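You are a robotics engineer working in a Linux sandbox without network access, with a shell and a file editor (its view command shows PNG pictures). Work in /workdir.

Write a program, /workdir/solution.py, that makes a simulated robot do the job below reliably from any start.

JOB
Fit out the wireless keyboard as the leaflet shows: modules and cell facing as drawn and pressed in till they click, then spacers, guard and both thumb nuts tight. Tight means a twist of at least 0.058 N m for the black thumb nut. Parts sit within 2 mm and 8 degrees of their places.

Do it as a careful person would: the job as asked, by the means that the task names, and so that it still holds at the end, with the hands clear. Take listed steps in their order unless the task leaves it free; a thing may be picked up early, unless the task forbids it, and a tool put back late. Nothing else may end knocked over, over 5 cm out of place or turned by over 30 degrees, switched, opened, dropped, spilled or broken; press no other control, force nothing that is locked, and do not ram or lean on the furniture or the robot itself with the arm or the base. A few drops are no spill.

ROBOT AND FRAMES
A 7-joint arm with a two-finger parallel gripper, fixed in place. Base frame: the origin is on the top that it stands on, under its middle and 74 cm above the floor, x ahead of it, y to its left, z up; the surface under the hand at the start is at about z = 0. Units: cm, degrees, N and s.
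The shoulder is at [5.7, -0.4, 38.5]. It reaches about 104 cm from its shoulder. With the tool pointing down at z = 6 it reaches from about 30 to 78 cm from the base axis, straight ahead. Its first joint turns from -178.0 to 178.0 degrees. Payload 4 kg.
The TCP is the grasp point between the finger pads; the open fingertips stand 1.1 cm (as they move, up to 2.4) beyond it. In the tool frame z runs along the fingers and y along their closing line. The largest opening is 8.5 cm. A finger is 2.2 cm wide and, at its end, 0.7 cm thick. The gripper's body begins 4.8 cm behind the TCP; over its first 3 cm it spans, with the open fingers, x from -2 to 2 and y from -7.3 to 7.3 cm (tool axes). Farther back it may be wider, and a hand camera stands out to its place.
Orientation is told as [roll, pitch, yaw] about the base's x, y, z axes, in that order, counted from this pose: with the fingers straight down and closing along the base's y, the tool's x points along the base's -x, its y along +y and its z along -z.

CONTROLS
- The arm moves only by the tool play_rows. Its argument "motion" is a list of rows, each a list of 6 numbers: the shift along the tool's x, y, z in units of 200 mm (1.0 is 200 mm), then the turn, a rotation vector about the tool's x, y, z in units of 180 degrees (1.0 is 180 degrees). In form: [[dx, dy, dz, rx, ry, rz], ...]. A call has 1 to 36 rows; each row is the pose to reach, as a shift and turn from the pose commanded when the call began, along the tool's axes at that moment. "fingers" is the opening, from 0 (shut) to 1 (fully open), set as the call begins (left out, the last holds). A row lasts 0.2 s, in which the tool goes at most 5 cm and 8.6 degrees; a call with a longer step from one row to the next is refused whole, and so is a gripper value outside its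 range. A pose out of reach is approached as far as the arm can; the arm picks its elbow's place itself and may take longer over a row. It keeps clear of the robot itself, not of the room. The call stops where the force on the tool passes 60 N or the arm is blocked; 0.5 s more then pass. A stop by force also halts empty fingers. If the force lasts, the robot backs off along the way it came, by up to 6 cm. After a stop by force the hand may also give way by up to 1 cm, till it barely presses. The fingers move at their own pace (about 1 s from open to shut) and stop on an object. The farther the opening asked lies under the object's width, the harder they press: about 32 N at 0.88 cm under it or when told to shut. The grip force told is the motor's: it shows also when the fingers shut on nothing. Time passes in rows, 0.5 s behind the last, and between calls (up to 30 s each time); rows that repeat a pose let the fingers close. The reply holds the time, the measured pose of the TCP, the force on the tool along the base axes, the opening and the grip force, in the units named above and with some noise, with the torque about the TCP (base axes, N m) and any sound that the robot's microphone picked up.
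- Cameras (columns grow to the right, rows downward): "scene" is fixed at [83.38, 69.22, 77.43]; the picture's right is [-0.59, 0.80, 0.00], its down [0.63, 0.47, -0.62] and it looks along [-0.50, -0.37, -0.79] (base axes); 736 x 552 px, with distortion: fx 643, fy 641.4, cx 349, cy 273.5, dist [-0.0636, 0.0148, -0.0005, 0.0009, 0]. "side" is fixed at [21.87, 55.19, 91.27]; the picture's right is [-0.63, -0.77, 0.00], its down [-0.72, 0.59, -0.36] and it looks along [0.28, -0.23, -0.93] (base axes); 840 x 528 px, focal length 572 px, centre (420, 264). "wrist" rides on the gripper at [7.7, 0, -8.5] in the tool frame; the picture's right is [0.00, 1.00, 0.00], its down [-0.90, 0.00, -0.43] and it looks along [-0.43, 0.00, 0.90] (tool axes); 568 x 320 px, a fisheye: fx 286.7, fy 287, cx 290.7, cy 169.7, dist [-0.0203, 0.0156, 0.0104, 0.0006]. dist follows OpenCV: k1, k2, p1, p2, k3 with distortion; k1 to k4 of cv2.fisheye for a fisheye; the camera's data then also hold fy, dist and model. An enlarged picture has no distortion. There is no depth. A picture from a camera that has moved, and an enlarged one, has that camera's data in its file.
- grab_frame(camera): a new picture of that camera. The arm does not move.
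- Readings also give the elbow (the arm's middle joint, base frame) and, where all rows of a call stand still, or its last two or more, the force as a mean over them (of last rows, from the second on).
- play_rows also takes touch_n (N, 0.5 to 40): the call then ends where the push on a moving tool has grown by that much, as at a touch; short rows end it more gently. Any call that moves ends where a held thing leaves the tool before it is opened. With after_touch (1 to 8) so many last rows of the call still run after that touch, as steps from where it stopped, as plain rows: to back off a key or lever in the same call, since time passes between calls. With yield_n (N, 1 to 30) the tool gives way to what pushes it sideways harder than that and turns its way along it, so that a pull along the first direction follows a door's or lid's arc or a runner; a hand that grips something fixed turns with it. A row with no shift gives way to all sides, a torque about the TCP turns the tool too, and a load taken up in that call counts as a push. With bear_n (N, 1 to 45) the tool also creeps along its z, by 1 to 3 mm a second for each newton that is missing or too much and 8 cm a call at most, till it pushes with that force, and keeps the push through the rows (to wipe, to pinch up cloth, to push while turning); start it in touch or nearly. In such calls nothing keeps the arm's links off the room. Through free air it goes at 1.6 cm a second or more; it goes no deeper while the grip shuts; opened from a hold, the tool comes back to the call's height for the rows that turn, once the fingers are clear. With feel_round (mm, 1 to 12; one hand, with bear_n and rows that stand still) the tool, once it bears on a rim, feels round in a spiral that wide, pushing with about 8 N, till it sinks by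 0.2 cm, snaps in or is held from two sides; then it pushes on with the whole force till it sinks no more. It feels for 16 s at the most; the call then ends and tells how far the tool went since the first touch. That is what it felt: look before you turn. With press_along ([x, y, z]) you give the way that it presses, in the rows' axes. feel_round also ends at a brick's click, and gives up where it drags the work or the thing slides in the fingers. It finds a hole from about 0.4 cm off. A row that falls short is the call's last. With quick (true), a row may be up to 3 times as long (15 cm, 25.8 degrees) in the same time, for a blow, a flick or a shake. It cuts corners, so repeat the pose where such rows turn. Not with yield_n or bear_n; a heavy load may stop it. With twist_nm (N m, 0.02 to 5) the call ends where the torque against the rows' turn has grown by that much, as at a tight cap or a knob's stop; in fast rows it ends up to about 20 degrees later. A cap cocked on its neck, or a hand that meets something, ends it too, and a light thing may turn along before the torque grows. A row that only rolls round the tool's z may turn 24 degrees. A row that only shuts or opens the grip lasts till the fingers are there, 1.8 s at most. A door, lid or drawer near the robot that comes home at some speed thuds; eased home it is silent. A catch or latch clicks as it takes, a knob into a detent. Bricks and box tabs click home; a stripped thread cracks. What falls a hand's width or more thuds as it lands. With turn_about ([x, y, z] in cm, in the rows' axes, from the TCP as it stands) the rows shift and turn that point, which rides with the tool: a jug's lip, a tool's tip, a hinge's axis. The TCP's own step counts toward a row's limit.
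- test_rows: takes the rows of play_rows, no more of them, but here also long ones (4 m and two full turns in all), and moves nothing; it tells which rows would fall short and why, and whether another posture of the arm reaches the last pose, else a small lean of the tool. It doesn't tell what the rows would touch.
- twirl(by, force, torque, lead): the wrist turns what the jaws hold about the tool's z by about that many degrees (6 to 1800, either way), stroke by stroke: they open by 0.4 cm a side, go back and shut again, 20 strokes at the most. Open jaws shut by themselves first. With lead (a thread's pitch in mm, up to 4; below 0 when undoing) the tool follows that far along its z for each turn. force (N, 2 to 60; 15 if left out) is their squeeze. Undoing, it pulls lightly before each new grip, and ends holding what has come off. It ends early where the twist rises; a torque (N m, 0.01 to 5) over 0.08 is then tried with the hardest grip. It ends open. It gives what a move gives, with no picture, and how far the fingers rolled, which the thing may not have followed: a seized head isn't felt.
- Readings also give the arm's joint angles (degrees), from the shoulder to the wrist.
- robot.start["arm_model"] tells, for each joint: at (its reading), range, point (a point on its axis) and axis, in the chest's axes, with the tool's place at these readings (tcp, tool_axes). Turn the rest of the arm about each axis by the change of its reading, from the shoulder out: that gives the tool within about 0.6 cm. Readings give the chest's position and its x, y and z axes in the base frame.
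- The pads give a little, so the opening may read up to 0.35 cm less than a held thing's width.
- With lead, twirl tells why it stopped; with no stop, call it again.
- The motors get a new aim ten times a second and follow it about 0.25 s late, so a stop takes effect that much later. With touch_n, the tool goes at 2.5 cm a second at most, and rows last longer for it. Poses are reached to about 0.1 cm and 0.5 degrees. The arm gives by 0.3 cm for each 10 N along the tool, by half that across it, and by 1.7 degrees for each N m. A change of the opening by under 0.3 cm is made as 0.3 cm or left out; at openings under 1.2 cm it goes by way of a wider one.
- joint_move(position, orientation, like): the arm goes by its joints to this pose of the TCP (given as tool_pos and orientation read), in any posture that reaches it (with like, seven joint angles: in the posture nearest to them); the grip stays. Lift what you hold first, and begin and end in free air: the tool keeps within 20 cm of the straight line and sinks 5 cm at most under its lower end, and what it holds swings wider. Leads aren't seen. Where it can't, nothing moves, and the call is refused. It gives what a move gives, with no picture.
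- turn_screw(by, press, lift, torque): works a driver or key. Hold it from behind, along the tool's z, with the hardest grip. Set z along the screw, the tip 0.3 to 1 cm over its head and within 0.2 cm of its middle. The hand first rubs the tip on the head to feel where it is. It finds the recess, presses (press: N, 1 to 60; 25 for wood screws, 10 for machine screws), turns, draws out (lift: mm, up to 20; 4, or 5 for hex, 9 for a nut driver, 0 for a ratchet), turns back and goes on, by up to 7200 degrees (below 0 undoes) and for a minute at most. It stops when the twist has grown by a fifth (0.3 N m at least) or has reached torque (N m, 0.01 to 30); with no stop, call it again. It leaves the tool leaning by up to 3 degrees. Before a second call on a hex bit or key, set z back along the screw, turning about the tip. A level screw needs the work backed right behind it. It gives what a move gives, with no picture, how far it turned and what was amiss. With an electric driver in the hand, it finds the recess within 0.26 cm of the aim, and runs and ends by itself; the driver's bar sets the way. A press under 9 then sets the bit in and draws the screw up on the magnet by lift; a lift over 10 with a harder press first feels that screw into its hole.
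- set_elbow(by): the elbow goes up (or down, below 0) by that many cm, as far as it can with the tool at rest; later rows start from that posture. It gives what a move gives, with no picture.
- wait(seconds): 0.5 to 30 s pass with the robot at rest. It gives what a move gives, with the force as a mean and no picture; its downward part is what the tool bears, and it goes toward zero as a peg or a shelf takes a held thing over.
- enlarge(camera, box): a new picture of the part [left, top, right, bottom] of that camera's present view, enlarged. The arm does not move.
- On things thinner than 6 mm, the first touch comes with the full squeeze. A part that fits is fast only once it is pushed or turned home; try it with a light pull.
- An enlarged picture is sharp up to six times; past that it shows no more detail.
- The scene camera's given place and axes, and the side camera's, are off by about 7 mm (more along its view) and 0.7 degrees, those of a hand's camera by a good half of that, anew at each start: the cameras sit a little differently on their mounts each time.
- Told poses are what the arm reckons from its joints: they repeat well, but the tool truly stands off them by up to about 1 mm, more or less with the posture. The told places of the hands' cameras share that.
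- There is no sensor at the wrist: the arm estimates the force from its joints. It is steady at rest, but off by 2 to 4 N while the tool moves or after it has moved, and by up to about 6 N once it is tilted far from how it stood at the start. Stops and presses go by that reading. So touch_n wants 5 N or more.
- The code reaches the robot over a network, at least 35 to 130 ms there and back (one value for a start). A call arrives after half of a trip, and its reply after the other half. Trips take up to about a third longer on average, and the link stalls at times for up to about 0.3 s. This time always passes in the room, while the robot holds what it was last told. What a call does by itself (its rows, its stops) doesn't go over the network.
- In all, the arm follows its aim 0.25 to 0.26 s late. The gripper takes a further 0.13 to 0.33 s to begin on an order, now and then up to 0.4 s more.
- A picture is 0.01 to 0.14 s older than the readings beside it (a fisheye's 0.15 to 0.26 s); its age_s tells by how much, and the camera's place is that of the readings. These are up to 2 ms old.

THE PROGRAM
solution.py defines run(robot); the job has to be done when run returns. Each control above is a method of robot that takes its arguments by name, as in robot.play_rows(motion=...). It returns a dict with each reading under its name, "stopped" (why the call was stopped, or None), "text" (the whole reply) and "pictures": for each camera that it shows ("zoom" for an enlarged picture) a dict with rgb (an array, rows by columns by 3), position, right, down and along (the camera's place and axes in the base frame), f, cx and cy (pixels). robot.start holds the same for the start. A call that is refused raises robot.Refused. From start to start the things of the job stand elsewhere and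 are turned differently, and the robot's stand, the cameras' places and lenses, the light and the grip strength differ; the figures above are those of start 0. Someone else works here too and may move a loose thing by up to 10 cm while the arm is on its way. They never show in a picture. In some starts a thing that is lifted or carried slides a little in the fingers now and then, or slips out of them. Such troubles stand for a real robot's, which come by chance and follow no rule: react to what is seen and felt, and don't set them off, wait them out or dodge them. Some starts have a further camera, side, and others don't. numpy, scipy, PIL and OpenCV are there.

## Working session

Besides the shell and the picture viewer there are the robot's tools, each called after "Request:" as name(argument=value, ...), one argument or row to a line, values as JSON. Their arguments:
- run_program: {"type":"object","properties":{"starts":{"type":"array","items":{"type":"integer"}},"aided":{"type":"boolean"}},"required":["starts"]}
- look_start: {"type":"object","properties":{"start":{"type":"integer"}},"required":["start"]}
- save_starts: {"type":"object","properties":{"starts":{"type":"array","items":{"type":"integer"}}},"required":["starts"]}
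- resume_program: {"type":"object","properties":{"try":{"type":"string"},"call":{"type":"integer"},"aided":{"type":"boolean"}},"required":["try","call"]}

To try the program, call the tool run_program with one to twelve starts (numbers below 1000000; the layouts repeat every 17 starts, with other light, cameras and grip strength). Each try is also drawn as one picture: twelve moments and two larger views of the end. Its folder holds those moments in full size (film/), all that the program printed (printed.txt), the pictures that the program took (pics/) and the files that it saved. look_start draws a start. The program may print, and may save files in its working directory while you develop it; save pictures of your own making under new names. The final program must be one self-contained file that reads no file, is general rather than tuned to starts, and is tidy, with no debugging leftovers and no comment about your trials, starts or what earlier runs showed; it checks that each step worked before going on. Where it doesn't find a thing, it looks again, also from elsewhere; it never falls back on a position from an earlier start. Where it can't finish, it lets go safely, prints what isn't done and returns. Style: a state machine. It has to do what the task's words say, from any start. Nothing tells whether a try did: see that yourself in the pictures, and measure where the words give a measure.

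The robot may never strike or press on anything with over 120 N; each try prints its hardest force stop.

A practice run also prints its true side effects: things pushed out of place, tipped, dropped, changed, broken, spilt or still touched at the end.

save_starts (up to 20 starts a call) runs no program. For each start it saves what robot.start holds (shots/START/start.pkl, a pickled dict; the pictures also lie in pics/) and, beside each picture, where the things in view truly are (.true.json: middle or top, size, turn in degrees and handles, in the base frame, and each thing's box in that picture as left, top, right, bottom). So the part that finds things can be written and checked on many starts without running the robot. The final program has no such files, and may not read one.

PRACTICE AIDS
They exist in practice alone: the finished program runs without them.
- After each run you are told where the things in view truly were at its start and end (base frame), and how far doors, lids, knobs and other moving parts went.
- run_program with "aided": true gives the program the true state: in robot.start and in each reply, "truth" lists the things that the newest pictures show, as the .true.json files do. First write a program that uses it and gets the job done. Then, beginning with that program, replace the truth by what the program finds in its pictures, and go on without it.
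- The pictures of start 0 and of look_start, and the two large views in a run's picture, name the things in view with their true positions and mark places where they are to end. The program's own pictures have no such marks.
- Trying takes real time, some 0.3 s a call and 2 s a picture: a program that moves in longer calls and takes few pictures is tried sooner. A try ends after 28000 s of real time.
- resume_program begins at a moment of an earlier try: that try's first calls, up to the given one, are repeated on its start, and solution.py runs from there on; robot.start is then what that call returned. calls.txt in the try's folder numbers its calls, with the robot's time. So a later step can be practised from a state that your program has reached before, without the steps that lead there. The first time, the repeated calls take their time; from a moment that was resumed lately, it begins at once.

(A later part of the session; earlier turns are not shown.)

```bash
cd /workdir; f(){ grep -v "heard: snap" runs/073_start$1/log.txt | grep -n -B$2 -A$3 'left the tool' | cut -c1-170; }; f 228 7 5; f 245 6 5 | tail -13; grep -B3 -A3 "left the tool" runs/073_start228/trace.txt runs/073_start245/trace.txt -h | cut -c1-260; sed -n 28,62p runs/073_start228/log.txt | cut -c1-170; cat src/s3_arm.py | sed -n '/^class Arm/,$p'
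```

```text
223-   grasp width 1.6 open 2.7 lean 35 work 1.0 cost 2.20 (pic 113)
224-   hover support 0.57 [-0.04 -0.01  0.07  0.01  0.   -0.41]
225-   floor felt; spare 0.14 growth 0.04 change 0.09
226-   shut 1.56 43.5 (pic 114)
227-   held support 0.57 [ 0.04  0.07 -0.01  0.01  1.51 -0.21]
228-   == [76] call 553 lay_down left thumb nut t=979
229-   lay work 1.0 then 0.01 lean 53 [-9.    9.    1.88] 1
230:!! lay_down: stopped in row 12: the held thing left the tool; the commanded pose is now the measured one
231-   == [77] call 555 recover left thumb nut t=986
232-   == [78] call 559 locate left thumb nut t=992 (pic 115) (pic 116)
233-   examine left thumb nut: credit 1.35 support 0.73 tilt 0 yaw 92 [25.37 61.12  1.85] 1
234-   == [79] call 565 pick left thumb nut t=999
235-   grasp width 1.6 open 2.7 lean 0 work 0.0 cost 0.01 (pic 117)
--
261-   examine right thumb nut: credit 1.54 support 0.75 tilt 0 yaw 50 [28.61 66.8   1.85] 1
262-   == [88] call 636 pick right thumb nut t=1307
263-   grasp width 1.6 open 2.7 lean 0 work 0.0 cost 0.02 (pic 137)
264-   hover support 0.67 [-0.01  0.    0.01 -0.04  0.05  0.52]
265-   shut 1.6 44.1 (pic 138)
266-   held support 0.57 [-0.05 -0.02  0.   -0.38 -1.15 -0.09]
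267-   == [89] call 646 bring right thumb nut t=1326
268:!! bring: stopped in row 5: the held thing left the tool; the commanded pose is now the measured one
269-   == [90] call 648 recover right thumb nut t=1328
270-   == [91] call 652 locate right thumb nut t=1334 (pic 139) (pic 140)
271-   examine right thumb nut: credit 0.09 support 0.27 tilt 108 yaw 169 [31.62 54.79  1.58] 3 (pic 141) (pic 142) (pic 143) (pic 144)
272-   examine right thumb nut: credit 1.17 support 0.67 tilt 90 yaw -14 [31.11 64.62  1.77] 1
273-   == [92] call 670 pick right thumb nut t=1365
--
158-   == [52] call 403 pick left spacer t=754
159-   grasp width 1.2 open 2.3 lean 0 work 0.0 cost 0.01 (pic 84)
160-   hover support 0.77 [ 0.   -0.01  0.01  0.05 -0.07  0.07]
161-   shut 1.04 42.6 (pic 85)
162-   held support 0.97 [-0.12  0.01 -0.06  0.33  0.5  45.64]
163-   == [53] call 414 bring left spacer t=773
164:!! bring: stopped in row 6: the held thing left the tool; the commanded pose is now the measured one
165-   == [54] call 416 recover left spacer t=776
166-   == [55] call 420 locate left spacer t=783 (pic 86) (pic 87)
167-   examine left spacer: credit -0.12 support 0.16 tilt 158 yaw 57 [34.   54.73  3.18] 2 (pic 88) (pic 89) (pic 90) (pic 91)
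168-   examine left spacer: credit 1.57 support 0.91 tilt 0 yaw -179 [32.43 58.87  2.  ] 1
169-   == [56] call 438 pick left spacer t=809
551 t=978.1 play_rows 6 [-2.02  0.   -2.86  0.    0.    0.  ] {} -> [24.5, 60.61, 7.15] [0.1, -35.2, 89.5] F[-1.3, 0.4, 2.0] M[-0.18, -0.26, -0.73] o=1.56  
552 t=979.2 wait 0  {'seconds': 0.5} -> [24.51, 60.63, 7.15] [0.1, -35.2, 89.5] F[-1.3, 0.4, 2.1] M[-0.19, -0.26, -0.74] o=1.56  
== [76] lay_down
555 t=985.6 play_rows 24 [   0.17   -4.42   -1.15  -21.83   30.58 -117.92] {} -> [26.73, 60.25, 7.52] [0.3, -10.9, 147.5] F[-0.6, 0.2, 2.2] M[-0.16, 0.11, -0.14] o=0.0 stopped in row 12: the held thing left the tool; the commanded pose is now the measured one 
== [77] recover
556 t=987.2 wait 0  {'seconds': 1} -> [26.73, 60.25, 7.53] [0.2, -10.9, 147.4] F[-0.7, 0.1, 2.2] M[-0.16, 0.12, -0.14] o=0.0  
557 t=988.9 play_rows 3 [0. 0. 0. 0. 0. 0.] {'fingers': 0.27} -> [26.73, 60.25, 7.52] [0.2, -10.9, 147.4] F[-0.7, 0.1, 2.3] M[-0.16, 0.11, -0.14] o=2.28  
--
644 t=1324.7 play_rows 6 [-0.04  0.01 -3.5   0.    0.    0.  ] {} -> [28.61, 66.87, 7.26] [-0.3, -0.8, -114.2] F[0.5, 0.1, 0.8] M[-0.2, 0.27, -0.38] o=1.6  
645 t=1325.7 wait 0  {'seconds': 0.5} -> [28.61, 66.87, 7.26] [-0.3, -0.8, -114.2] F[0.6, 0.1, 0.8] M[-0.18, 0.28, -0.38] o=1.6  
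== [89] bring
648 t=1328.3 play_rows 9 [-9.15  9.97 -4.04 -0.22  1.77  6.  ] {} -> [32.16, 59.53, 11.14] [-0.1, 1.1, -119.8] F[-1.8, -0.7, 1.0] M[0.1, -0.09, -0.3] o=0.0 stopped in row 5: the held thing left the tool; the commanded pose is now the measured one 
== [90] recover
649 t=1329.9 wait 0  {'seconds': 1} -> [32.14, 59.58, 11.13] [0.0, 1.0, -119.8] F[-1.2, -1.3, 0.9] M[0.23, 0.08, -0.25] o=0.0  
650 t=1331.7 play_rows 3 [0. 0. 0. 0. 0. 0.] {'fingers': 0.27} -> [32.14, 59.57, 11.13] [0.0, 1.0, -119.8] F[-1.2, -1.3, 0.8] M[0.24, 0.07, -0.25] o=2.28  
--
322 t=609.5 play_rows 6 [-0.01 -0.01 -3.5   0.    0.    0.  ] {} -> [42.07, 29.76, 7.23] [-0.2, -0.1, 3.8] F[-1.6, -0.6, -1.6] M[0.01, -0.26, -0.2] o=1.41  
323 t=610.7 wait 0  {'seconds': 0.5} -> [42.06, 29.75, 7.21] [-0.3, -0.1, 3.8] F[-1.4, -0.9, -1.7] M[0.07, -0.24, -0.2] o=1.41  
== [38] bring
326 t=615.2 play_rows 24 [  8.58   1.73  -2.35   1.78  -0.11 163.33] {} -> [36.2, 30.47, 8.78] [0.2, -0.4, -105.9] F[-0.2, 1.1, -0.6] M[-0.26, 0.06, -0.11] o=0.0 stopped in row 17: the held thing left the tool; the commanded pose is now the measured one 
== [39] recover
327 t=616.8 wait 0  {'seconds': 1} -> [36.2, 30.47, 8.78] [0.2, -0.4, -105.9] F[0.1, 1.1, -0.7] M[-0.3, 0.1, -0.09] o=0.0  
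328 t=618.7 play_rows 3 [0. 0. 0. 0. 0. 0.] {'fingers': 0.25} -> [36.2, 30.47, 8.78] [0.2, -0.4, -105.9] F[0.1, 1.2, -0.6] M[-0.31, 0.12, -0.08] o=2.08  
--
412 t=772.3 play_rows 6 [ 0.01  0.01 -3.5   0.    0.    0.  ] {} -> [34.17, 58.57, 7.52] [0.1, 0.1, -104.8] F[-2.3, 0.6, -0.2] M[-0.23, -0.24, -0.02] o=1.04  
413 t=773.4 wait 0  {'seconds': 0.5} -> [34.16, 58.55, 7.5] [0.1, 0.1, -104.8] F[-2.4, 0.6, 0.0] M[-0.24, -0.24, -0.02] o=1.04  
== [53] bring
416 t=776.2 play_rows 16 [-22.08   5.48  -4.12  -0.35  -0.48 -15.37] {} -> [32.61, 54.91, 11.58] [0.4, -0.6, -89.2] F[-0.7, 1.5, -1.0] M[-0.34, 0.01, 0.0] o=0.0 stopped in row 6: the held thing left the tool; the commanded pose is now the measured one 
== [54] recover
417 t=777.9 wait 0  {'seconds': 1} -> [32.61, 54.96, 11.58] [0.4, -0.7, -89.3] F[-0.6, 1.3, -0.5] M[-0.33, -0.07, -0.01] o=0.0  
418 t=780.1 play_rows 3 [0. 0. 0. 0. 0. 0.] {'fingers': 0.22} -> [32.61, 54.96, 11.58] [0.4, -0.7, -89.3] F[-0.7, 1.2, -0.6] M[-0.32, -0.08, -0.01] o=1.89  
   == [5] call 133 recover blue module t=263
   == [6] call 134 locate blue module t=266 (pic 40) (pic 41)
   examine blue module: credit 3.30 support 0.78 tilt 173 yaw 170 [19.37 29.61  0.23] 1
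   == [7] call 140 pick blue module t=274
   grasp width 3.3 open 4.4 lean 0 work 6.0 cost 6.96 (pic 42)
   hover support 0.81 [ 0.05  0.04 -0.04  0.03 -0.27 -0.14]
   floor felt; spare -0.01 growth 0.14 change 0.04
   shut 3.36 43.7 (pic 43)
   held support 0.78 [-0.02  0.    0.    0.21 -0.51 -0.03]
   == [8] call 154 lay_down blue module t=299
   test 18 every row is in reach
   lay work 6.0 then 3.85 lean 0 [14.    7.5   1.29] 12 (pic 44)
   held support 0.90 [ 0.   -0.    0.01 -0.04  0.59  0.2 ]
   == [9] call 163 locate blue module t=324 (pic 45) (pic 46)
   examine blue module: credit 3.59 support 0.85 tilt 173 yaw 90 [25.72 59.2   1.23] 1
   == [10] call 169 pick blue module t=331
   grasp width 1.8 open 2.9 lean 38 work 2.6 cost 3.89 (pic 47)
   hover support 0.74 [ 0.04 -0.08 -0.01 -0.02 -0.03  0.12]
   floor felt; spare 0.05 growth 0.05 change 0.07
   shut 1.8 43.7 (pic 48)
   held support 0.68 [-0.03 -0.01  0.    0.16  0.08  1.11]
   == [11] call 180 lay_down blue module t=352
   lay work 2.6 then 0.02 lean 59 [14.    7.5   1.88] 1 (pic 49)
   held support 0.64 [ 0.01 -0.01  0.    0.    0.2   0.04]
   == [12] call 189 locate blue module t=372 (pic 50) (pic 51)
   examine blue module: credit 0.61 support 0.65 tilt 74 yaw 180 [25.82 60.68  2.6 ] 2
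   == [13] call 196 pick blue module t=383
   grasp width 1.8 open 2.9 lean 14 work 1.0 cost 1.78 (pic 52)
   hover support 0.92 [ 0.06 -0.01 -0.01  0.28 -0.01 -0.19]
   shut 1.8 44.0 (pic 53)
   held support 0.77 [ 0.02  0.01  0.01  0.56 -0.15  0.07]
   == [14] call 209 lay_down blue module t=410
   lay work 1.0 then 0.00 lean 60 [-14.     1.5    1.88] 1 (pic 54)
   held support 0.64 [ 0.02 -0.   -0.01 -0.58 -0.05  0.16]
   == [15] call 218 locate blue module t=429 (pic 55) (pic 56)
class Arm:
    """The robot's controls in terms of poses, with its newest readings."""

    def __init__(self, robot):
        self.robot, self.clicks, self.still = robot, 0, True
        self.read(robot.start)

    def read(self, reply):
        self.reply = reply  #dbg
        self.pose = pose(reply["tool_pos"], Rotation.from_euler("xyz", reply["orientation"], degrees=True).as_matrix() @ HOME)
        self.joints, self.opening, self.stopped = np.array(reply["joint angles"]), reply["opening"], reply["stopped"]
        self.clicks += any(line.startswith("heard") and ("snap" in line or "click" in line) for line in reply["text"].split("\n"))

    def call(self, control, **arguments):
        try:
            self.read(getattr(self.robot, control)(**arguments))
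        except self.robot.Refused as refusal:
            raise Refusal(f"{control} was refused: {refusal}")
        self.still = control == "wait"
        if "heard" in self.reply["text"]: print("   ", [l for l in self.reply["text"].split("\n") if "heard" in l])  #dbg

    def motion(self, poses):
        """The rows that lead through the poses; their turns count on past a half turn."""
        rows, spin = [], np.zeros(3)
        for T in poses:
            step = gap(np.eye(4), inverse(self.pose) @ T)
            spin = min((step[3:], step[3:] - 360 * unit(step[3:])), key=lambda option: norm(option - spin))
            rows.append(np.r_[step[:3] / 20, spin / 180].tolist())
        return rows

    def reaches(self, poses):
        """Whether the arm could go through the poses from its present posture."""
        try:
            reply = self.robot.test_rows(motion=self.motion(poses))
            if reply.get("would fall short") or not hasattr(self, "shown"): self.shown = note("test", len(poses), reply["text"][:150])  #dbg
            return not reply.get("would fall short")
        except self.robot.Refused:
            return False

    def play(self, poses, **options):
        self.call("play_rows", motion=self.motion(poses), **options)

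    def line(self, T, pace):
        """Poses on the straight way to T, at most pace apart."""
        step = gap(self.pose, T)
        count = int(np.clip(np.ceil(max(norm(step[:3]) / pace, norm(step[3:]) / 5)), 1, 35))
        return [nudged(self.pose, step[:3] * share, step[3:] * share) for share in np.arange(1, count + 1) / count] + [T]

    def trace(self, poses):
        for first in range(0, len(poses), 24):
            self.play(poses[first:first + 24])
            if self.stopped:
                raise Setback(self.stopped)
        if norm(gap(self.pose, poses[-1]) * [1, 1, 1, 0.2, 0.2, 0.2]) > 0.8:
            raise Setback("the hand did not arrive")

    def glide(self, T, pace=1.0):
        self.trace(self.line(T, pace))

    def settle(self, T):
        """Small moves that take up what is left between the hand and the pose."""
        for _ in range(3):
            step = gap(self.pose, T)
            if norm(step[:3]) > 0.06 or norm(step[3:]) > 0.6:
                self.glide(T, 0.3)

    def feel(self, rise, pace, force=6.5):
        """Moves down, or up, and tells whether something was met on the way."""
        self.play(self.line(nudged(self.pose, Z * rise), pace), touch_n=force)
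        return bool(self.stopped)

    def bear(self, force, **options):
        self.play([self.pose] * 4, bear_n=force, **options)

    def swing(self, T, q):
        """Goes to the pose by the joints; tells whether the robot took the order."""
        orientation = Rotation.from_matrix(T[:3, :3] @ HOME).as_euler("xyz", degrees=True)
        try:
            self.call("joint_move", position=T[:3, 3].tolist(), orientation=orientation.tolist(), like=q.tolist())
        except Refusal as refusal:  #dbg
            print("   ", str(refusal)[:300])  #dbg
            return False  #dbg
        except Refusal:
            return False
        if self.stopped or norm(gap(self.pose, T)[:3]) > 1:
            raise Setback(self.stopped or "the hand did not arrive")
        return True

    def fingers(self, opening):
        self.play([self.pose] * 3, fingers=float(np.clip(opening / FULL_OPENING, 0, 1)))

    def rest(self):
        if not self.still:
            self.call("wait", seconds=0.5)
```

Request:
run_program(
  starts=[241,242,243,246,247,248,249,250,251,252,253,254],
)

```text
start 241: the program ran to its end; ended at 1157 s after 481 calls; force stops 0; side effects: none; picture: runs/074_start241/film.png
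truly, at the start (base frame, cm): clear guard plate middle [45.0, 24.7, 1.9], turned 180.0 degrees; brass spacer middle [30.2, 43.6, 2.0], turned -84.0 degrees; brass spacer middle [32.7, 30.2, 2.0], turned 75.0 degrees; blue controller module middle [66.5, 43.7, 1.6], turned 13.0 degrees; red radio module middle [66.5, 26.6, 1.6], turned 127.0 degrees; purple display module middle [67.1, 34.2, 1.6], turned -102.0 degrees; green cell middle [60.1, 42.8, 1.7], turned -130.0 degrees; black thumb nut middle [24.4, 33.9, 1.7], turned -14.0 degrees; black thumb nut middle [20.9, 33.6, 1.7], turned 41.0 degrees
truly, at the end (base frame, cm): clear guard plate middle [45.1, 33.8, 4.3], turned -180.0 degrees; brass spacer middle [35.7, 33.8, 3.2], turned -60.0 degrees; brass spacer middle [54.5, 33.8, 3.2], turned 61.0 degrees; blue controller module middle [46.6, 33.8, 3.0], turned 180.0 degrees; red radio module middle [42.7, 33.8, 2.9], turned 180.0 degrees; purple display module middle [39.0, 33.8, 2.9], turned -180.0 degrees; green cell middle [50.8, 33.8, 3.1], turned -180.0 degrees; black thumb nut middle [35.6, 33.7, 5.1], turned -50.0 degrees; black thumb nut middle [54.4, 33.8, 5.1], turned 11.0 degrees; wireless keyboard middle [45.0, 37.4, 3.0], turned -180.0 degrees; green kit board middle [45.0, 33.2, 1.0], turned -180.0 degrees; leaflet middle [51.7, 7.6, 13.3], turned -176.0 degrees
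pick: the purple module is not where it was
The keyboard is fitted out.

start 242: the program ran to its end; ended at 1159 s after 497 calls; force stops 0; side effects: none; picture: runs/074_start242/film.png
truly, at the start (base frame, cm): clear guard plate middle [49.3, 14.4, 1.9], turned 45.0 degrees; brass spacer middle [74.2, 18.0, 2.0], turned 69.0 degrees; brass spacer middle [67.3, 16.0, 2.0], turned -175.0 degrees; blue controller module middle [32.9, 1.1, 1.6], turned -7.0 degrees; red radio module middle [45.7, -13.9, 1.6], turned 49.0 degrees; purple display module middle [40.4, -19.8, 0.6], turned -98.0 degrees; green cell middle [46.6, -5.4, 1.7], turned -64.0 degrees; black thumb nut middle [75.5, 23.1, 1.7], turned -21.0 degrees; black thumb nut middle [71.1, 25.0, 1.7], turned 65.0 degrees; wireless keyboard middle [58.3, 5.4, 3.0], turned 45.0 degrees; green kit board middle [55.3, 8.4, 1.0], turned 45.0 degrees; leaflet middle [45.5, 33.9, 13.3], turned 39.0 degrees
truly, at the end (base frame, cm): clear guard plate middle [55.7, 8.0, 4.3], turned 45.0 degrees; brass spacer middle [49.1, 1.3, 3.2], turned 44.0 degrees; brass spacer middle [62.4, 14.6, 3.2], turned -179.0 degrees; blue controller module middle [54.6, 6.8, 3.0], turned 45.0 degrees; red radio module middle [57.4, 9.6, 2.9], turned 45.0 degrees; purple display module middle [60.0, 12.2, 2.9], turned 45.0 degrees; green cell middle [51.6, 3.8, 3.1], turned 45.0 degrees; black thumb nut middle [49.1, 1.3, 5.1], turned -48.0 degrees; black thumb nut middle [62.4, 14.6, 5.1], turned 23.0 degrees; wireless keyboard middle [58.3, 5.4, 3.0], turned 45.0 degrees; green kit board middle [55.3, 8.4, 1.0], turned 45.0 degrees; leaflet middle [45.5, 33.9, 13.3], turned 39.0 degrees
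The keyboard is fitted out.

start 243: the program ran to its end; ended at 1336 s after 565 calls; force stops 0; side effects: none; picture: runs/074_start243/film.png
truly, at the start (base frame, cm): clear guard plate middle [49.3, 14.4, 1.9], turned 45.0 degrees; brass spacer middle [61.7, 32.0, 1.1], turned 171.0 degrees; brass spacer middle [73.5, 12.9, 2.0], turned 26.0 degrees; blue controller module middle [41.3, -2.4, 1.6], turned -127.0 degrees; red radio module middle [39.1, 2.8, 1.6], turned -81.0 degrees; purple display module middle [30.8, 1.6, 1.0], turned -92.0 degrees; green cell middle [45.7, -6.9, 1.7], turned 45.0 degrees; black thumb nut middle [68.2, 22.6, 1.7], turned 153.0 degrees; black thumb nut middle [68.9, 12.7, 1.7], turned -41.0 degrees; leaflet middle [43.6, 32.6, 13.3], turned 42.0 degrees; green kit board middle [55.3, 8.3, 1.0], turned 45.0 degrees; wireless keyboard middle [58.3, 5.4, 3.0], turned 45.0 degrees
truly, at the end (base frame, cm): clear guard plate middle [55.7, 7.9, 4.3], turned 45.0 degrees; brass spacer middle [49.0, 1.3, 3.2], turned 45.0 degrees; brass spacer middle [62.3, 14.6, 3.2], turned 58.0 degrees; blue controller module middle [54.5, 6.8, 3.0], turned 45.0 degrees; red radio module middle [57.3, 9.5, 2.9], turned 45.0 degrees; purple display module middle [59.9, 12.1, 2.9], turned 45.0 degrees; green cell middle [51.6, 3.8, 3.1], turned 45.0 degrees; black thumb nut middle [49.0, 1.2, 5.1], turned 117.0 degrees; black thumb nut middle [62.3, 14.6, 5.1], turned -76.0 degrees; wireless keyboard middle [58.2, 5.4, 3.0], turned 45.0 degrees; green kit board middle [55.3, 8.3, 1.0], turned 45.0 degrees; leaflet middle [43.6, 32.6, 13.3], turned 42.0 degrees
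pick: the left spacer is not where it was
The keyboard is fitted out.

start 246: the program ran to its end; ended at 1169 s after 494 calls; force stops 0; side effects: none; picture: runs/074_start246/film.png
truly, at the start (base frame, cm): clear guard plate middle [49.3, 14.4, 1.9], turned 45.0 degrees; brass spacer middle [75.7, 14.8, 2.0], turned -135.0 degrees; brass spacer middle [64.1, 27.8, 2.0], turned -148.0 degrees; blue controller module middle [45.6, -11.6, 1.6], turned 62.0 degrees; red radio module middle [37.3, 6.1, 1.6], turned 57.0 degrees; purple display module middle [32.7, -11.1, 0.6], turned -136.0 degrees; green cell middle [44.8, -1.8, 1.7], turned -56.0 degrees; black thumb nut middle [78.7, 17.5, 1.7], turned -159.0 degrees; black thumb nut middle [69.2, 20.0, 1.7], turned -40.0 degrees; leaflet middle [36.5, 27.6, 13.3], turned 43.0 degrees; green kit board middle [55.3, 8.4, 1.0], turned 45.0 degrees; wireless keyboard middle [58.3, 5.4, 3.0], turned 45.0 degrees
truly, at the end (base frame, cm): clear guard plate middle [55.8, 8.0, 4.3], turned 45.0 degrees; brass spacer middle [49.1, 1.3, 3.2], turned -135.0 degrees; brass spacer middle [62.4, 14.6, 3.2], turned 179.0 degrees; blue controller module middle [54.6, 6.9, 3.0], turned 45.0 degrees; red radio module middle [57.4, 9.6, 2.9], turned 45.0 degrees; purple display module middle [60.0, 12.2, 2.9], turned 45.0 degrees; green cell middle [51.6, 3.9, 3.1], turned 45.0 degrees; black thumb nut middle [49.1, 1.3, 5.1], turned -158.0 degrees; black thumb nut middle [62.4, 14.6, 5.1], turned -82.0 degrees; wireless keyboard middle [58.3, 5.4, 3.0], turned 45.0 degrees; green kit board middle [55.3, 8.4, 1.0], turned 45.0 degrees; leaflet middle [36.5, 27.6, 13.3], turned 43.0 degrees
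bring: stopped in row 4: the held thing left the tool; the commanded pose is now the measured one
The keyboard is fitted out.

start 247: the program ran to its end; ended at 1313 s after 520 calls; force stops 0; side effects: none; picture: runs/074_start247/film.png
truly, at the start (base frame, cm): clear guard plate middle [45.0, 24.7, 1.9], turned 180.0 degrees; brass spacer middle [21.2, 28.2, 2.0], turned 138.0 degrees; brass spacer middle [32.4, 34.0, 2.0], turned -135.0 degrees; blue controller module middle [63.7, 22.0, 1.6], turned 62.0 degrees; red radio module middle [68.7, 30.3, 1.7], turned -44.0 degrees; purple display module middle [68.6, 47.4, 0.6], turned 89.0 degrees; green cell middle [60.8, 36.3, 1.7], turned 123.0 degrees; black thumb nut middle [24.0, 22.5, 1.7], turned 122.0 degrees; black thumb nut middle [29.0, 38.0, 1.7], turned 105.0 degrees
truly, at the end (base frame, cm): clear guard plate middle [45.0, 33.8, 4.3], turned 180.0 degrees; brass spacer middle [54.4, 33.8, 3.2], turned 59.0 degrees; brass spacer middle [35.6, 33.8, 3.2], turned -109.0 degrees; blue controller module middle [46.6, 33.8, 3.0], turned 180.0 degrees; red radio module middle [42.7, 33.8, 2.9], turned -180.0 degrees; purple display module middle [39.0, 33.8, 2.9], turned 180.0 degrees; green cell middle [50.8, 33.8, 3.1], turned 180.0 degrees; black thumb nut middle [54.4, 33.8, 5.1], turned 90.0 degrees; black thumb nut middle [35.6, 33.8, 5.1], turned 69.0 degrees; wireless keyboard middle [45.0, 37.4, 3.0], turned 180.0 degrees; green kit board middle [45.0, 33.2, 1.0], turned -180.0 degrees; leaflet middle [52.8, 6.6, 13.3], turned -180.0 degrees
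pick: the left spacer is not where it was
The keyboard is fitted out.

start 248: the program ran to its end; ended at 1358 s after 532 calls; force stops 0; side effects: none; picture: runs/074_start248/film.png
truly, at the start (base frame, cm): clear guard plate middle [49.3, 14.4, 1.9], turned 45.0 degrees; brass spacer middle [58.1, 24.1, 2.0], turned 107.0 degrees; brass spacer middle [65.0, 26.8, 2.0], turned 55.0 degrees; blue controller module middle [48.7, -19.0, 0.5], turned -85.0 degrees; red radio module middle [42.6, -8.2, 1.6], turned -145.0 degrees; purple display module middle [29.0, 2.4, 0.6], turned -34.0 degrees; green cell middle [51.1, -7.8, 1.7], turned 162.0 degrees; black thumb nut middle [62.0, 20.4, 1.7], turned -168.0 degrees; black thumb nut middle [71.9, 22.6, 1.7], turned 27.0 degrees; leaflet middle [34.8, 25.0, 13.3], turned 49.0 degrees; green kit board middle [55.3, 8.4, 1.0], turned 45.0 degrees; wireless keyboard middle [58.3, 5.4, 3.0], turned 45.0 degrees
truly, at the end (base frame, cm): clear guard plate middle [55.8, 8.0, 4.3], turned 45.0 degrees; brass spacer middle [62.4, 14.7, 3.2], turned 104.0 degrees; brass spacer middle [49.1, 1.4, 3.2], turned 45.0 degrees; blue controller module middle [54.6, 6.9, 3.0], turned 45.0 degrees; red radio module middle [57.4, 9.6, 2.9], turned 45.0 degrees; purple display module middle [60.0, 12.2, 2.9], turned 45.0 degrees; green cell middle [51.6, 3.9, 3.1], turned 44.0 degrees; black thumb nut middle [49.1, 1.3, 5.1], turned 125.0 degrees; black thumb nut middle [62.4, 14.6, 5.1], turned -7.0 degrees; wireless keyboard middle [58.3, 5.4, 3.0], turned 45.0 degrees; green kit board middle [55.3, 8.4, 1.0], turned 45.0 degrees; leaflet middle [34.8, 25.0, 13.3], turned 49.0 degrees
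The keyboard is fitted out.

start 249: the program ran to its end; ended at 1209 s after 485 calls; force stops 0; side effects: none; picture: runs/074_start249/film.png
truly, at the start (base frame, cm): clear guard plate middle [45.7, 17.9, 1.9], turned 45.0 degrees; brass spacer middle [54.7, 29.7, 2.0], turned -49.0 degrees; brass spacer middle [57.8, 33.2, 2.0], turned -144.0 degrees; blue controller module middle [31.2, -4.6, 1.6], turned 11.0 degrees; red radio module middle [30.4, 5.4, 1.6], turned 77.0 degrees; purple display module middle [51.0, -8.0, 0.6], turned -87.0 degrees; green cell middle [39.5, 1.4, 1.7], turned 79.0 degrees; black thumb nut middle [59.0, 26.7, 1.7], turned 167.0 degrees; black thumb nut middle [60.2, 21.6, 1.7], turned -2.0 degrees; leaflet middle [37.8, 36.0, 13.3], turned 44.0 degrees
truly, at the end (base frame, cm): clear guard plate middle [52.2, 11.5, 4.3], turned 45.0 degrees; brass spacer middle [58.9, 18.2, 3.2], turned -75.0 degrees; brass spacer middle [45.5, 4.8, 3.2], turned 165.0 degrees; blue controller module middle [51.1, 10.4, 3.0], turned 45.0 degrees; red radio module middle [53.8, 13.1, 2.9], turned 45.0 degrees; purple display module middle [56.5, 15.7, 2.9], turned 45.0 degrees; green cell middle [48.1, 7.4, 3.1], turned 45.0 degrees; black thumb nut middle [45.6, 4.9, 5.1], turned 131.0 degrees; black thumb nut middle [58.9, 18.1, 5.1], turned -32.0 degrees; wireless keyboard middle [54.8, 9.0, 3.0], turned 45.0 degrees; green kit board middle [51.8, 11.9, 1.0], turned 45.0 degrees; leaflet middle [37.8, 36.0, 13.3], turned 44.0 degrees
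The keyboard is fitted out.

start 250: the program ran to its end; ended at 1242 s after 519 calls; force stops 0; side effects: none; picture: runs/074_start250/film.png
truly, at the start (base frame, cm): clear guard plate middle [49.3, 14.4, 1.9], turned 45.0 degrees; brass spacer middle [67.4, 14.5, 2.0], turned 134.0 degrees; brass spacer middle [58.1, 25.2, 2.0], turned 61.0 degrees; blue controller module middle [37.4, 4.2, 1.6], turned -153.0 degrees; red radio module middle [31.7, -11.5, 0.9], turned -141.0 degrees; purple display module middle [45.8, -13.2, 1.6], turned -75.0 degrees; green cell middle [48.9, -4.9, 1.7], turned 28.0 degrees; black thumb nut middle [64.8, 17.0, 1.7], turned 175.0 degrees; black thumb nut middle [81.3, 13.8, 0.7], turned 90.0 degrees; leaflet middle [35.4, 23.3, 13.3], turned 40.0 degrees; green kit board middle [55.3, 8.4, 1.0], turned 45.0 degrees; wireless keyboard middle [58.3, 5.4, 3.0], turned 45.0 degrees
truly, at the end (base frame, cm): clear guard plate middle [55.8, 8.0, 4.3], turned 45.0 degrees; brass spacer middle [62.4, 14.7, 3.2], turned 105.0 degrees; brass spacer middle [49.1, 1.3, 3.2], turned 33.0 degrees; blue controller module middle [54.6, 6.9, 3.0], turned 45.0 degrees; red radio module middle [57.3, 9.6, 2.9], turned 45.0 degrees; purple display module middle [60.0, 12.2, 2.9], turned 45.0 degrees; green cell middle [51.6, 3.9, 3.1], turned 45.0 degrees; black thumb nut middle [62.4, 14.6, 5.1], turned 144.0 degrees; black thumb nut middle [49.1, 1.3, 5.1], turned -18.0 degrees; wireless keyboard middle [58.2, 5.4, 3.0], turned 45.0 degrees; green kit board middle [55.3, 8.4, 1.0], turned 45.0 degrees; leaflet middle [35.4, 23.3, 13.3], turned 40.0 degrees
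The keyboard is fitted out.

start 251: the program ran to its end; ended at 1162 s after 471 calls; force stops 0; side effects: none; picture: runs/074_start251/film.png
truly, at the start (base frame, cm): clear guard plate middle [38.7, 10.8, 1.9], turned 45.0 degrees; brass spacer middle [58.6, 10.1, 2.0], turned 62.0 degrees; brass spacer middle [62.4, 20.7, 2.0], turned 56.0 degrees; blue controller module middle [26.3, 2.1, 1.6], turned -167.0 degrees; red radio module middle [32.6, -10.8, 1.6], turned 75.0 degrees; purple display module middle [35.4, -18.4, 1.6], turned 73.0 degrees; green cell middle [39.0, -11.2, 1.7], turned -13.0 degrees; black thumb nut middle [56.9, 26.8, 1.7], turned -74.0 degrees; black thumb nut middle [55.2, 13.2, 1.7], turned -22.0 degrees; wireless keyboard middle [47.7, 1.8, 3.0], turned 45.0 degrees
truly, at the end (base frame, cm): clear guard plate middle [45.2, 4.4, 4.3], turned 45.0 degrees; brass spacer middle [51.8, 11.1, 3.2], turned 45.0 degrees; brass spacer middle [38.5, -2.2, 3.2], turned 46.0 degrees; blue controller module middle [44.0, 3.3, 3.0], turned 45.0 degrees; red radio module middle [46.8, 6.0, 2.9], turned 45.0 degrees; purple display module middle [49.4, 8.6, 2.9], turned 45.0 degrees; green cell middle [41.0, 0.3, 3.1], turned 45.0 degrees; black thumb nut middle [38.4, -2.2, 5.1], turned -100.0 degrees; black thumb nut middle [51.8, 11.0, 5.1], turned -58.0 degrees; wireless keyboard middle [47.7, 1.9, 3.0], turned 45.0 degrees; green kit board middle [44.7, 4.8, 1.0], turned 45.0 degrees; leaflet middle [28.2, 25.7, 13.3], turned 46.0 degrees
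The keyboard is fitted out.

start 252: the program ran to its end; ended at 1398 s after 563 calls; force stops 0; side effects: none; picture: runs/074_start252/film.png
truly, at the start (base frame, cm): clear guard plate middle [45.0, 24.7, 1.9], turned 180.0 degrees; brass spacer middle [25.4, 43.3, 2.0], turned -25.0 degrees; brass spacer middle [24.1, 25.0, 2.0], turned -142.0 degrees; blue controller module middle [58.7, 24.9, 1.6], turned -118.0 degrees; red radio module middle [67.8, 44.2, 1.6], turned -46.0 degrees; purple display module middle [65.5, 27.1, 1.6], turned 32.0 degrees; green cell middle [59.2, 40.8, 1.7], turned 109.0 degrees; black thumb nut middle [22.4, 19.0, 0.8], turned -77.0 degrees; black thumb nut middle [29.3, 38.2, 1.7], turned 167.0 degrees; wireless keyboard middle [45.0, 37.4, 3.0], turned 180.0 degrees; green kit board middle [45.0, 33.2, 1.0], turned 180.0 degrees
truly, at the end (base frame, cm): clear guard plate middle [45.0, 33.8, 4.3], turned 180.0 degrees; brass spacer middle [35.6, 33.8, 3.2], turned 0.0 degrees; brass spacer middle [54.4, 33.8, 3.2], turned -180.0 degrees; blue controller module middle [46.6, 33.7, 3.0], turned 180.0 degrees; red radio module middle [42.7, 33.8, 2.9], turned 180.0 degrees; purple display module middle [39.0, 33.8, 2.9], turned 180.0 degrees; green cell middle [50.8, 33.8, 3.1], turned 180.0 degrees; black thumb nut middle [54.4, 33.8, 5.1], turned -136.0 degrees; black thumb nut middle [35.6, 33.7, 5.1], turned 121.0 degrees; wireless keyboard middle [45.0, 37.3, 3.0], turned -180.0 degrees; green kit board middle [45.0, 33.2, 1.0], turned 180.0 degrees; leaflet middle [53.5, 6.8, 13.3], turned 173.0 degrees
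The keyboard is fitted out.

start 253: the program ran to its end; ended at 1157 s after 472 calls; force stops 0; side effects: none; picture: runs/074_start253/film.png
truly, at the start (base frame, cm): clear guard plate middle [29.7, 45.0, 1.9], turned 90.0 degrees; brass spacer middle [30.6, 65.5, 2.0], turned -84.0 degrees; brass spacer middle [24.3, 60.5, 0.5], turned 90.0 degrees; blue controller module middle [28.4, 31.3, 1.6], turned 110.0 degrees; red radio module middle [38.6, 24.8, 1.6], turned -117.0 degrees; purple display module middle [33.3, 14.8, 0.7], turned -4.0 degrees; green cell middle [42.8, 30.7, 1.7], turned -178.0 degrees; black thumb nut middle [37.5, 64.5, 1.7], turned -155.0 degrees; black thumb nut middle [41.1, 65.8, 1.7], turned 76.0 degrees; leaflet middle [12.0, 35.2, 13.3], turned 83.0 degrees; green kit board middle [38.2, 45.0, 1.0], turned 90.0 degrees; wireless keyboard middle [42.4, 45.0, 3.0], turned 90.0 degrees
truly, at the end (base frame, cm): clear guard plate middle [38.8, 45.0, 4.3], turned 90.0 degrees; brass spacer middle [38.8, 54.4, 3.2], turned -91.0 degrees; brass spacer middle [38.8, 35.6, 3.2], turned 90.0 degrees; blue controller module middle [38.7, 43.4, 3.0], turned 90.0 degrees; red radio module middle [38.8, 47.3, 2.9], turned 90.0 degrees; purple display module middle [38.8, 51.0, 2.9], turned 90.0 degrees; green cell middle [38.8, 39.2, 3.1], turned 90.0 degrees; black thumb nut middle [38.8, 54.4, 5.1], turned 176.0 degrees; black thumb nut middle [38.8, 35.6, 5.1], turned 26.0 degrees; wireless keyboard middle [42.4, 45.0, 3.0], turned 90.0 degrees; green kit board middle [38.2, 45.0, 1.0], turned 90.0 degrees; leaflet middle [12.0, 35.2, 13.3], turned 83.0 degrees
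The keyboard is fitted out.

start 254: the program ran to its end; ended at 1107 s after 445 calls; force stops 0; side effects: none; picture: runs/074_start254/film.png
truly, at the start (base frame, cm): clear guard plate middle [42.2, 21.4, 1.9], turned 45.0 degrees; brass spacer middle [53.8, 31.3, 2.0], turned 65.0 degrees; brass spacer middle [62.5, 27.9, 2.0], turned 46.0 degrees; blue controller module middle [36.8, -2.0, 1.6], turned 94.0 degrees; red radio module middle [41.8, -4.7, 1.6], turned -50.0 degrees; purple display module middle [33.7, -7.8, 1.6], turned 166.0 degrees; green cell middle [45.9, -0.8, 1.7], turned -124.0 degrees; black thumb nut middle [67.7, 24.8, 1.7], turned -55.0 degrees; black thumb nut middle [54.4, 37.5, 1.7], turned -10.0 degrees; leaflet middle [26.3, 29.9, 13.3], turned 45.0 degrees; wireless keyboard middle [51.2, 12.5, 3.0], turned 45.0 degrees; green kit board middle [48.2, 15.4, 1.0], turned 45.0 degrees
truly, at the end (base frame, cm): clear guard plate middle [48.7, 15.1, 4.3], turned 45.0 degrees; brass spacer middle [42.1, 8.4, 3.2], turned 57.0 degrees; brass spacer middle [55.3, 21.7, 3.2], turned 46.0 degrees; blue controller module middle [47.5, 13.9, 3.0], turned 45.0 degrees; red radio module middle [50.3, 16.7, 2.9], turned 45.0 degrees; purple display module middle [52.9, 19.3, 2.9], turned 45.0 degrees; green cell middle [44.5, 10.9, 3.1], turned 45.0 degrees; black thumb nut middle [55.3, 21.7, 5.1], turned -88.0 degrees; black thumb nut middle [42.0, 8.4, 5.1], turned -45.0 degrees; wireless keyboard middle [51.2, 12.5, 3.0], turned 45.0 degrees; green kit board middle [48.2, 15.4, 1.0], turned 45.0 degrees; leaflet middle [26.3, 29.9, 13.3], turned 45.0 degrees
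line_up: the right thumb nut has slid in the fingers
The keyboard is fitted out.
```

```bash
cd /workdir; for r in 073_start237 074_start254; do grep -v "heard: snap" runs/$r/log.txt | grep -B12 -A12 'has slid' | cut -c1-170; done; grep -B14 -A3 "line_up" runs/074_start254/trace.txt | tail -42 | cut -c1-220
```

```text
   == [65] call 420 check left thumb nut t=916 (pic 90)
   stands support 0.67 [-0.02  0.01  0.02  0.22 -0.05  1.8 ]
   == [66] call 422 end_step left thumb nut t=917
   == [67] call 422 begin_step right thumb nut t=917
   == [68] call 422 pick right thumb nut t=917
   grasp width 1.6 open 2.7 lean 1 work 0.0 cost 0.01 (pic 91)
   hover support 0.67 [ 0.01 -0.    0.    0.02 -0.01  1.72]
   shut 1.55 35.9 (pic 92)
   held support 0.61 [-0.07  0.05  0.    0.08 -1.61  0.19]
   == [69] call 437 bring right thumb nut t=940
   == [70] call 439 line_up right thumb nut t=944 (pic 93)
   held support 0.72 [ 0.28  0.01 -0.33  0.22  2.74  0.17]
!! line_up: the right thumb nut has slid in the fingers
   == [71] call 441 recover right thumb nut t=945
   == [72] call 442 lay_down right thumb nut t=948
   lay work 1.0 then 0.00 lean 1 [13.5  -0.5   1.88] 1 (pic 94)
   held support 0.68 [ 0.01 -0.   -0.   -0.01  0.73  0.2 ]
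   == [73] call 450 locate right thumb nut t=963 (pic 95) (pic 96)
   examine right thumb nut: credit 1.55 support 0.79 tilt 0 yaw 68 [58.34 24.73  1.93] 1
   == [74] call 456 pick right thumb nut t=970
   grasp width 1.6 open 2.7 lean 0 work 0.0 cost 0.01 (pic 97)
   hover support 0.60 [ 0.01  0.01  0.    0.04 -0.02  0.33]
   shut 1.6 35.6 (pic 98)
   held support 0.66 [-0.01 -0.   -0.01  0.12 -1.4  -0.04]
   == [75] call 466 bring right thumb nut t=988
   == [62] call 378 check left thumb nut t=822 (pic 82)
   stands support 0.73 [-0.03 -0.06  0.02  0.03 -0.09 -1.75]
   == [63] call 380 end_step left thumb nut t=823
   == [64] call 380 begin_step right thumb nut t=823
   == [65] call 380 pick right thumb nut t=823
   grasp width 1.6 open 2.7 lean 1 work 0.0 cost 0.01 (pic 83)
   hover support 0.61 [-0.    0.01  0.01  0.01  0.03  0.53]
   shut 1.58 35.6 (pic 84)
   held support 0.62 [ 0.    0.05 -0.01  0.02 -0.25 -0.11]
   == [66] call 393 bring right thumb nut t=842
   == [67] call 395 line_up right thumb nut t=845 (pic 85)
   held support 0.66 [ 0.2  -0.   -0.24 -0.3   1.92 -0.21]
!! line_up: the right thumb nut has slid in the fingers
   == [68] call 397 recover right thumb nut t=846
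   == [69] call 398 lay_down right thumb nut t=849
   lay work 1.0 then 0.00 lean 2 [13.5  -0.5   1.88] 1 (pic 86)
   held support 0.72 [ 0.   -0.    0.   -0.06  0.07 -0.1 ]
   touched 0.28
   == [70] call 406 locate right thumb nut t=863 (pic 87) (pic 88)
   examine right thumb nut: credit 1.45 support 0.76 tilt 1 yaw -57 [58.25 24.8   1.9 ] 1
   == [71] call 412 pick right thumb nut t=868
   grasp width 1.6 open 2.7 lean 1 work 0.0 cost 0.01 (pic 89)
   hover support 0.68 [-0.02  0.01  0.01  0.02  0.07  0.46]
   shut 1.58 35.7 (pic 90)
   held support 0.64 [-0.   -0.01 -0.02  0.04 -0.11 -0.05]
== [59] line_up
365 t=610.0 wait 0  {'seconds': 0.5} -> [42.0, 8.44, 11.29] [0.0, 1.1, 45.0] F[0.3, 0.9, -1.0] M[-0.15, 0.11, 0.07] o=1.58  
367 t=612.6 play_rows 6 [ 0.   -0.06  2.47 -0.06 -0.26  0.06] {} -> [42.04, 8.27, 8.82] [0.0, 1.1, 45.0] F[-0.9, 0.2, -0.9] M[0.02, 0.11, 0.13] o=1.58  
368 t=613.6 wait 0  {'seconds': 0.5} -> [42.04, 8.28, 8.84] [0.0, 1.1, 45.0] F[-0.9, 0.1, -0.9] M[0.03, 0.12, 0.11] o=1.58  
--
== [65] pick
381 t=824.9 play_rows 3 [0. 0. 0. 0. 0. 0.] {'fingers': 0.32} -> [42.07, 8.33, 10.76] [1.2, 0.5, 61.1] F[0.3, 2.3, -0.7] M[-0.33, 0.29, 0.26] o=2.81  
382 t=828.7 joint_move 0  {} -> [67.53, 24.85, 11.22] [-0.4, -0.1, 58.3] F[-0.2, 1.1, 0.9] M[-0.15, 0.11, 0.1] o=2.81  
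383 t=829.6 joint_move 0  {} -> [67.67, 24.85, 7.26] [-0.5, -0.1, 58.3] F[0.0, 1.7, 0.4] M[-0.26, 0.15, 0.26] o=2.81  
384 t=830.7 wait 0  {'seconds': 0.5} -> [67.67, 24.85, 7.31] [-0.5, -0.1, 58.3] F[0.1, 1.7, 0.4] M[-0.33, 0.12, 0.22] o=2.81  
386 t=831.8 play_rows 2 [ 0.01 -0.01 -0.02 -0.14 -0.22 -0.54] {} -> [67.67, 24.84, 7.29] [-0.1, -0.4, 58.8] F[0.0, 1.0, -0.7] M[-0.2, 0.27, -0.01] o=2.81  
387 t=835.4 play_rows 15 [0.02 0.01 3.35 0.   0.   0.  ] {'touch_n': 6.5} -> [67.69, 24.85, 3.99] [-0.1, -0.4, 58.8] F[-0.1, 0.7, 0.4] M[-0.11, 0.25, 0.26] o=2.81  
388 t=836.4 play_rows 2 [ 0.03  0.01  0.16  0.27  0.08 -0.04] {} -> [67.69, 24.76, 3.82] [-0.5, -0.4, 58.8] F[-0.6, 1.5, -1.4] M[-0.32, 0.12, 0.1] o=2.81  
389 t=837.3 play_rows 2 [-0.05  0.06 -0.01 -0.13  0.08 -0.04] {} -> [67.62, 24.86, 3.8] [-0.5, -0.4, 58.8] F[0.0, 1.3, -1.1] M[-0.29, 0.18, 0.04] o=2.81  
390 t=838.9 play_rows 3 [0. 0. 0. 0. 0. 0.] {'fingers': 0.0} -> [67.62, 24.86, 3.8] [-0.5, -0.4, 58.8] F[-0.1, 1.3, -1.2] M[-0.31, 0.12, 0.03] o=1.58  
391 t=840.6 play_rows 6 [-0.02 -0.03 -3.5   0.    0.    0.  ] {} -> [67.62, 24.84, 7.31] [-0.5, -0.4, 58.8] F[-0.7, 2.1, -0.4] M[-0.25, 0.05, 0.17] o=1.58  
392 t=841.7 wait 0  {'seconds': 0.5} -> [67.62, 24.84, 7.3] [-0.5, -0.4, 58.8] F[-0.7, 2.1, -0.4] M[-0.25, 0.05, 0.16] o=1.58  
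== [66] bring
395 t=845.2 play_rows 10 [ 9.08  8.8  -4.2  -0.38  0.56 -0.93] {} -> [55.32, 21.68, 11.42] [0.1, 0.4, 59.7] F[-0.5, 2.6, -0.1] M[-0.4, 0.21, -0.06] o=1.58  
== [67] line_up
396 t=846.2 wait 0  {'seconds': 0.5} -> [55.33, 21.7, 11.4] [0.1, 0.4, 59.8] F[-0.4, 2.7, 0.0] M[-0.41, 0.19, -0.05] o=1.58  
== [68] recover
398 t=848.6 wait 0  {'seconds': 1} -> [55.34, 21.7, 11.4] [0.1, 0.4, 59.8] F[-0.5, 2.6, 0.0] M[-0.41, 0.2, -0.04] o=1.58  
--
410 t=866.7 joint_move 0  {} -> [63.7, 22.7, 10.1] [0.2, 0.0, 60.0] F[0.7, 0.8, -1.5] M[-0.05, 0.29, 0.05] o=2.28  
411 t=867.8 wait 0  {'seconds': 0.5} -> [63.74, 22.75, 10.14] [0.0, 0.0, 60.0] F[0.8, 0.5, -1.0] M[-0.09, 0.31, 0.06] o=2.28  
== [71] pick
413 t=872.6 play_rows 3 [0. 0. 0. 0. 0. 0.] {'fingers': 0.32} -> [63.74, 22.75, 10.13] [0.0, 0.0, 60.0] F[0.8, 0.5, -0.9] M[-0.07, 0.33, 0.03] o=2.67  
414 t=873.9 joint_move 0  {} -> [58.24, 24.77, 7.34] [-0.4, -0.7, 62.5] F[-0.5, 0.9, -0.7] M[-0.15, 0.23, 0.2] o=2.67  
415 t=874.9 wait 0  {'seconds': 0.5} -> [58.24, 24.79, 7.26] [-0.3, -0.6, 62.5] F[-0.6, 0.6, -0.7] M[-0.08, 0.23, 0.17] o=2.67  
417 t=876.1 play_rows 2 [ 0.    0.02 -0.06 -0.18  0.13 -0.64] {} -> [58.25, 24.79, 7.36] [0.0, -0.2, 63.0] F[-0.3, 1.4, -0.2] M[-0.07, 0.13, 0.12] o=2.67  
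418 t=879.6 play_rows 15 [0.01 0.   3.35 0.   0.   0.  ] {'touch_n': 6.5} -> [58.23, 24.76, 4.0] [0.0, -0.2, 63.0] F[0.3, 1.6, -1.5] M[-0.21, 0.19, 0.28] o=2.67  
419 t=880.6 play_rows 2 [-0.03  0.02  0.18  0.13 -0.27 -0.13] {} -> [58.24, 24.82, 3.85] [-0.3, -0.6, 63.5] F[0.8, 0.8, -0.4] M[-0.04, 0.4, 0.22] o=2.67  
420 t=882.2 play_rows 3 [0. 0. 0. 0. 0. 0.] {'fingers': 0.0} -> [58.24, 24.82, 3.83] [-0.3, -0.6, 63.5] F[0.8, 0.7, -0.3] M[-0.04, 0.41, 0.22] o=1.58  
421 t=883.9 play_rows 6 [-0.04 -0.02 -3.5   0.    0.    0.  ] {} -> [58.26, 24.82, 7.4] [-0.3, -0.6, 63.5] F[0.3, 1.5, -0.5] M[-0.25, 0.12, 0.06] o=1.58  
422 t=885.0 wait 0  {'seconds': 0.5} -> [58.25, 24.82, 7.37] [-0.3, -0.6, 63.5] F[0.2, 1.4, -0.5] M[-0.22, 0.11, 0.04] o=1.58  
== [72] bring
425 t=887.9 play_rows 7 [ 4.09  1.15 -4.07 -0.15  0.59  3.31] {} -> [55.33, 21.67, 11.38] [0.2, 0.0, 60.2] F[-0.7, 1.5, -0.8] M[-0.2, 0.09, 0.05] o=1.58  
== [73] line_up
426 t=888.9 wait 0  {'seconds': 0.5} -> [55.34, 21.67, 11.36] [0.2, 0.0, 60.2] F[-0.7, 1.5, -0.7] M[-0.2, 0.08, 0.04] o=1.58  
428 t=891.8 play_rows 6 [ 0.   -0.04  2.49  0.36  0.05  0.08] {} -> [55.4, 21.63, 8.86] [-0.5, 0.0, 60.2] F[1.1, 1.3, -1.0] M[-0.28, 0.25, 0.01] o=1.58  
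429 t=892.8 wait 0  {'seconds': 0.5} -> [55.41, 21.63, 8.88] [-0.5, 0.0, 60.2] F[1.1, 1.3, -1.1] M[-0.29, 0.25, 0.01] o=1.58  
```

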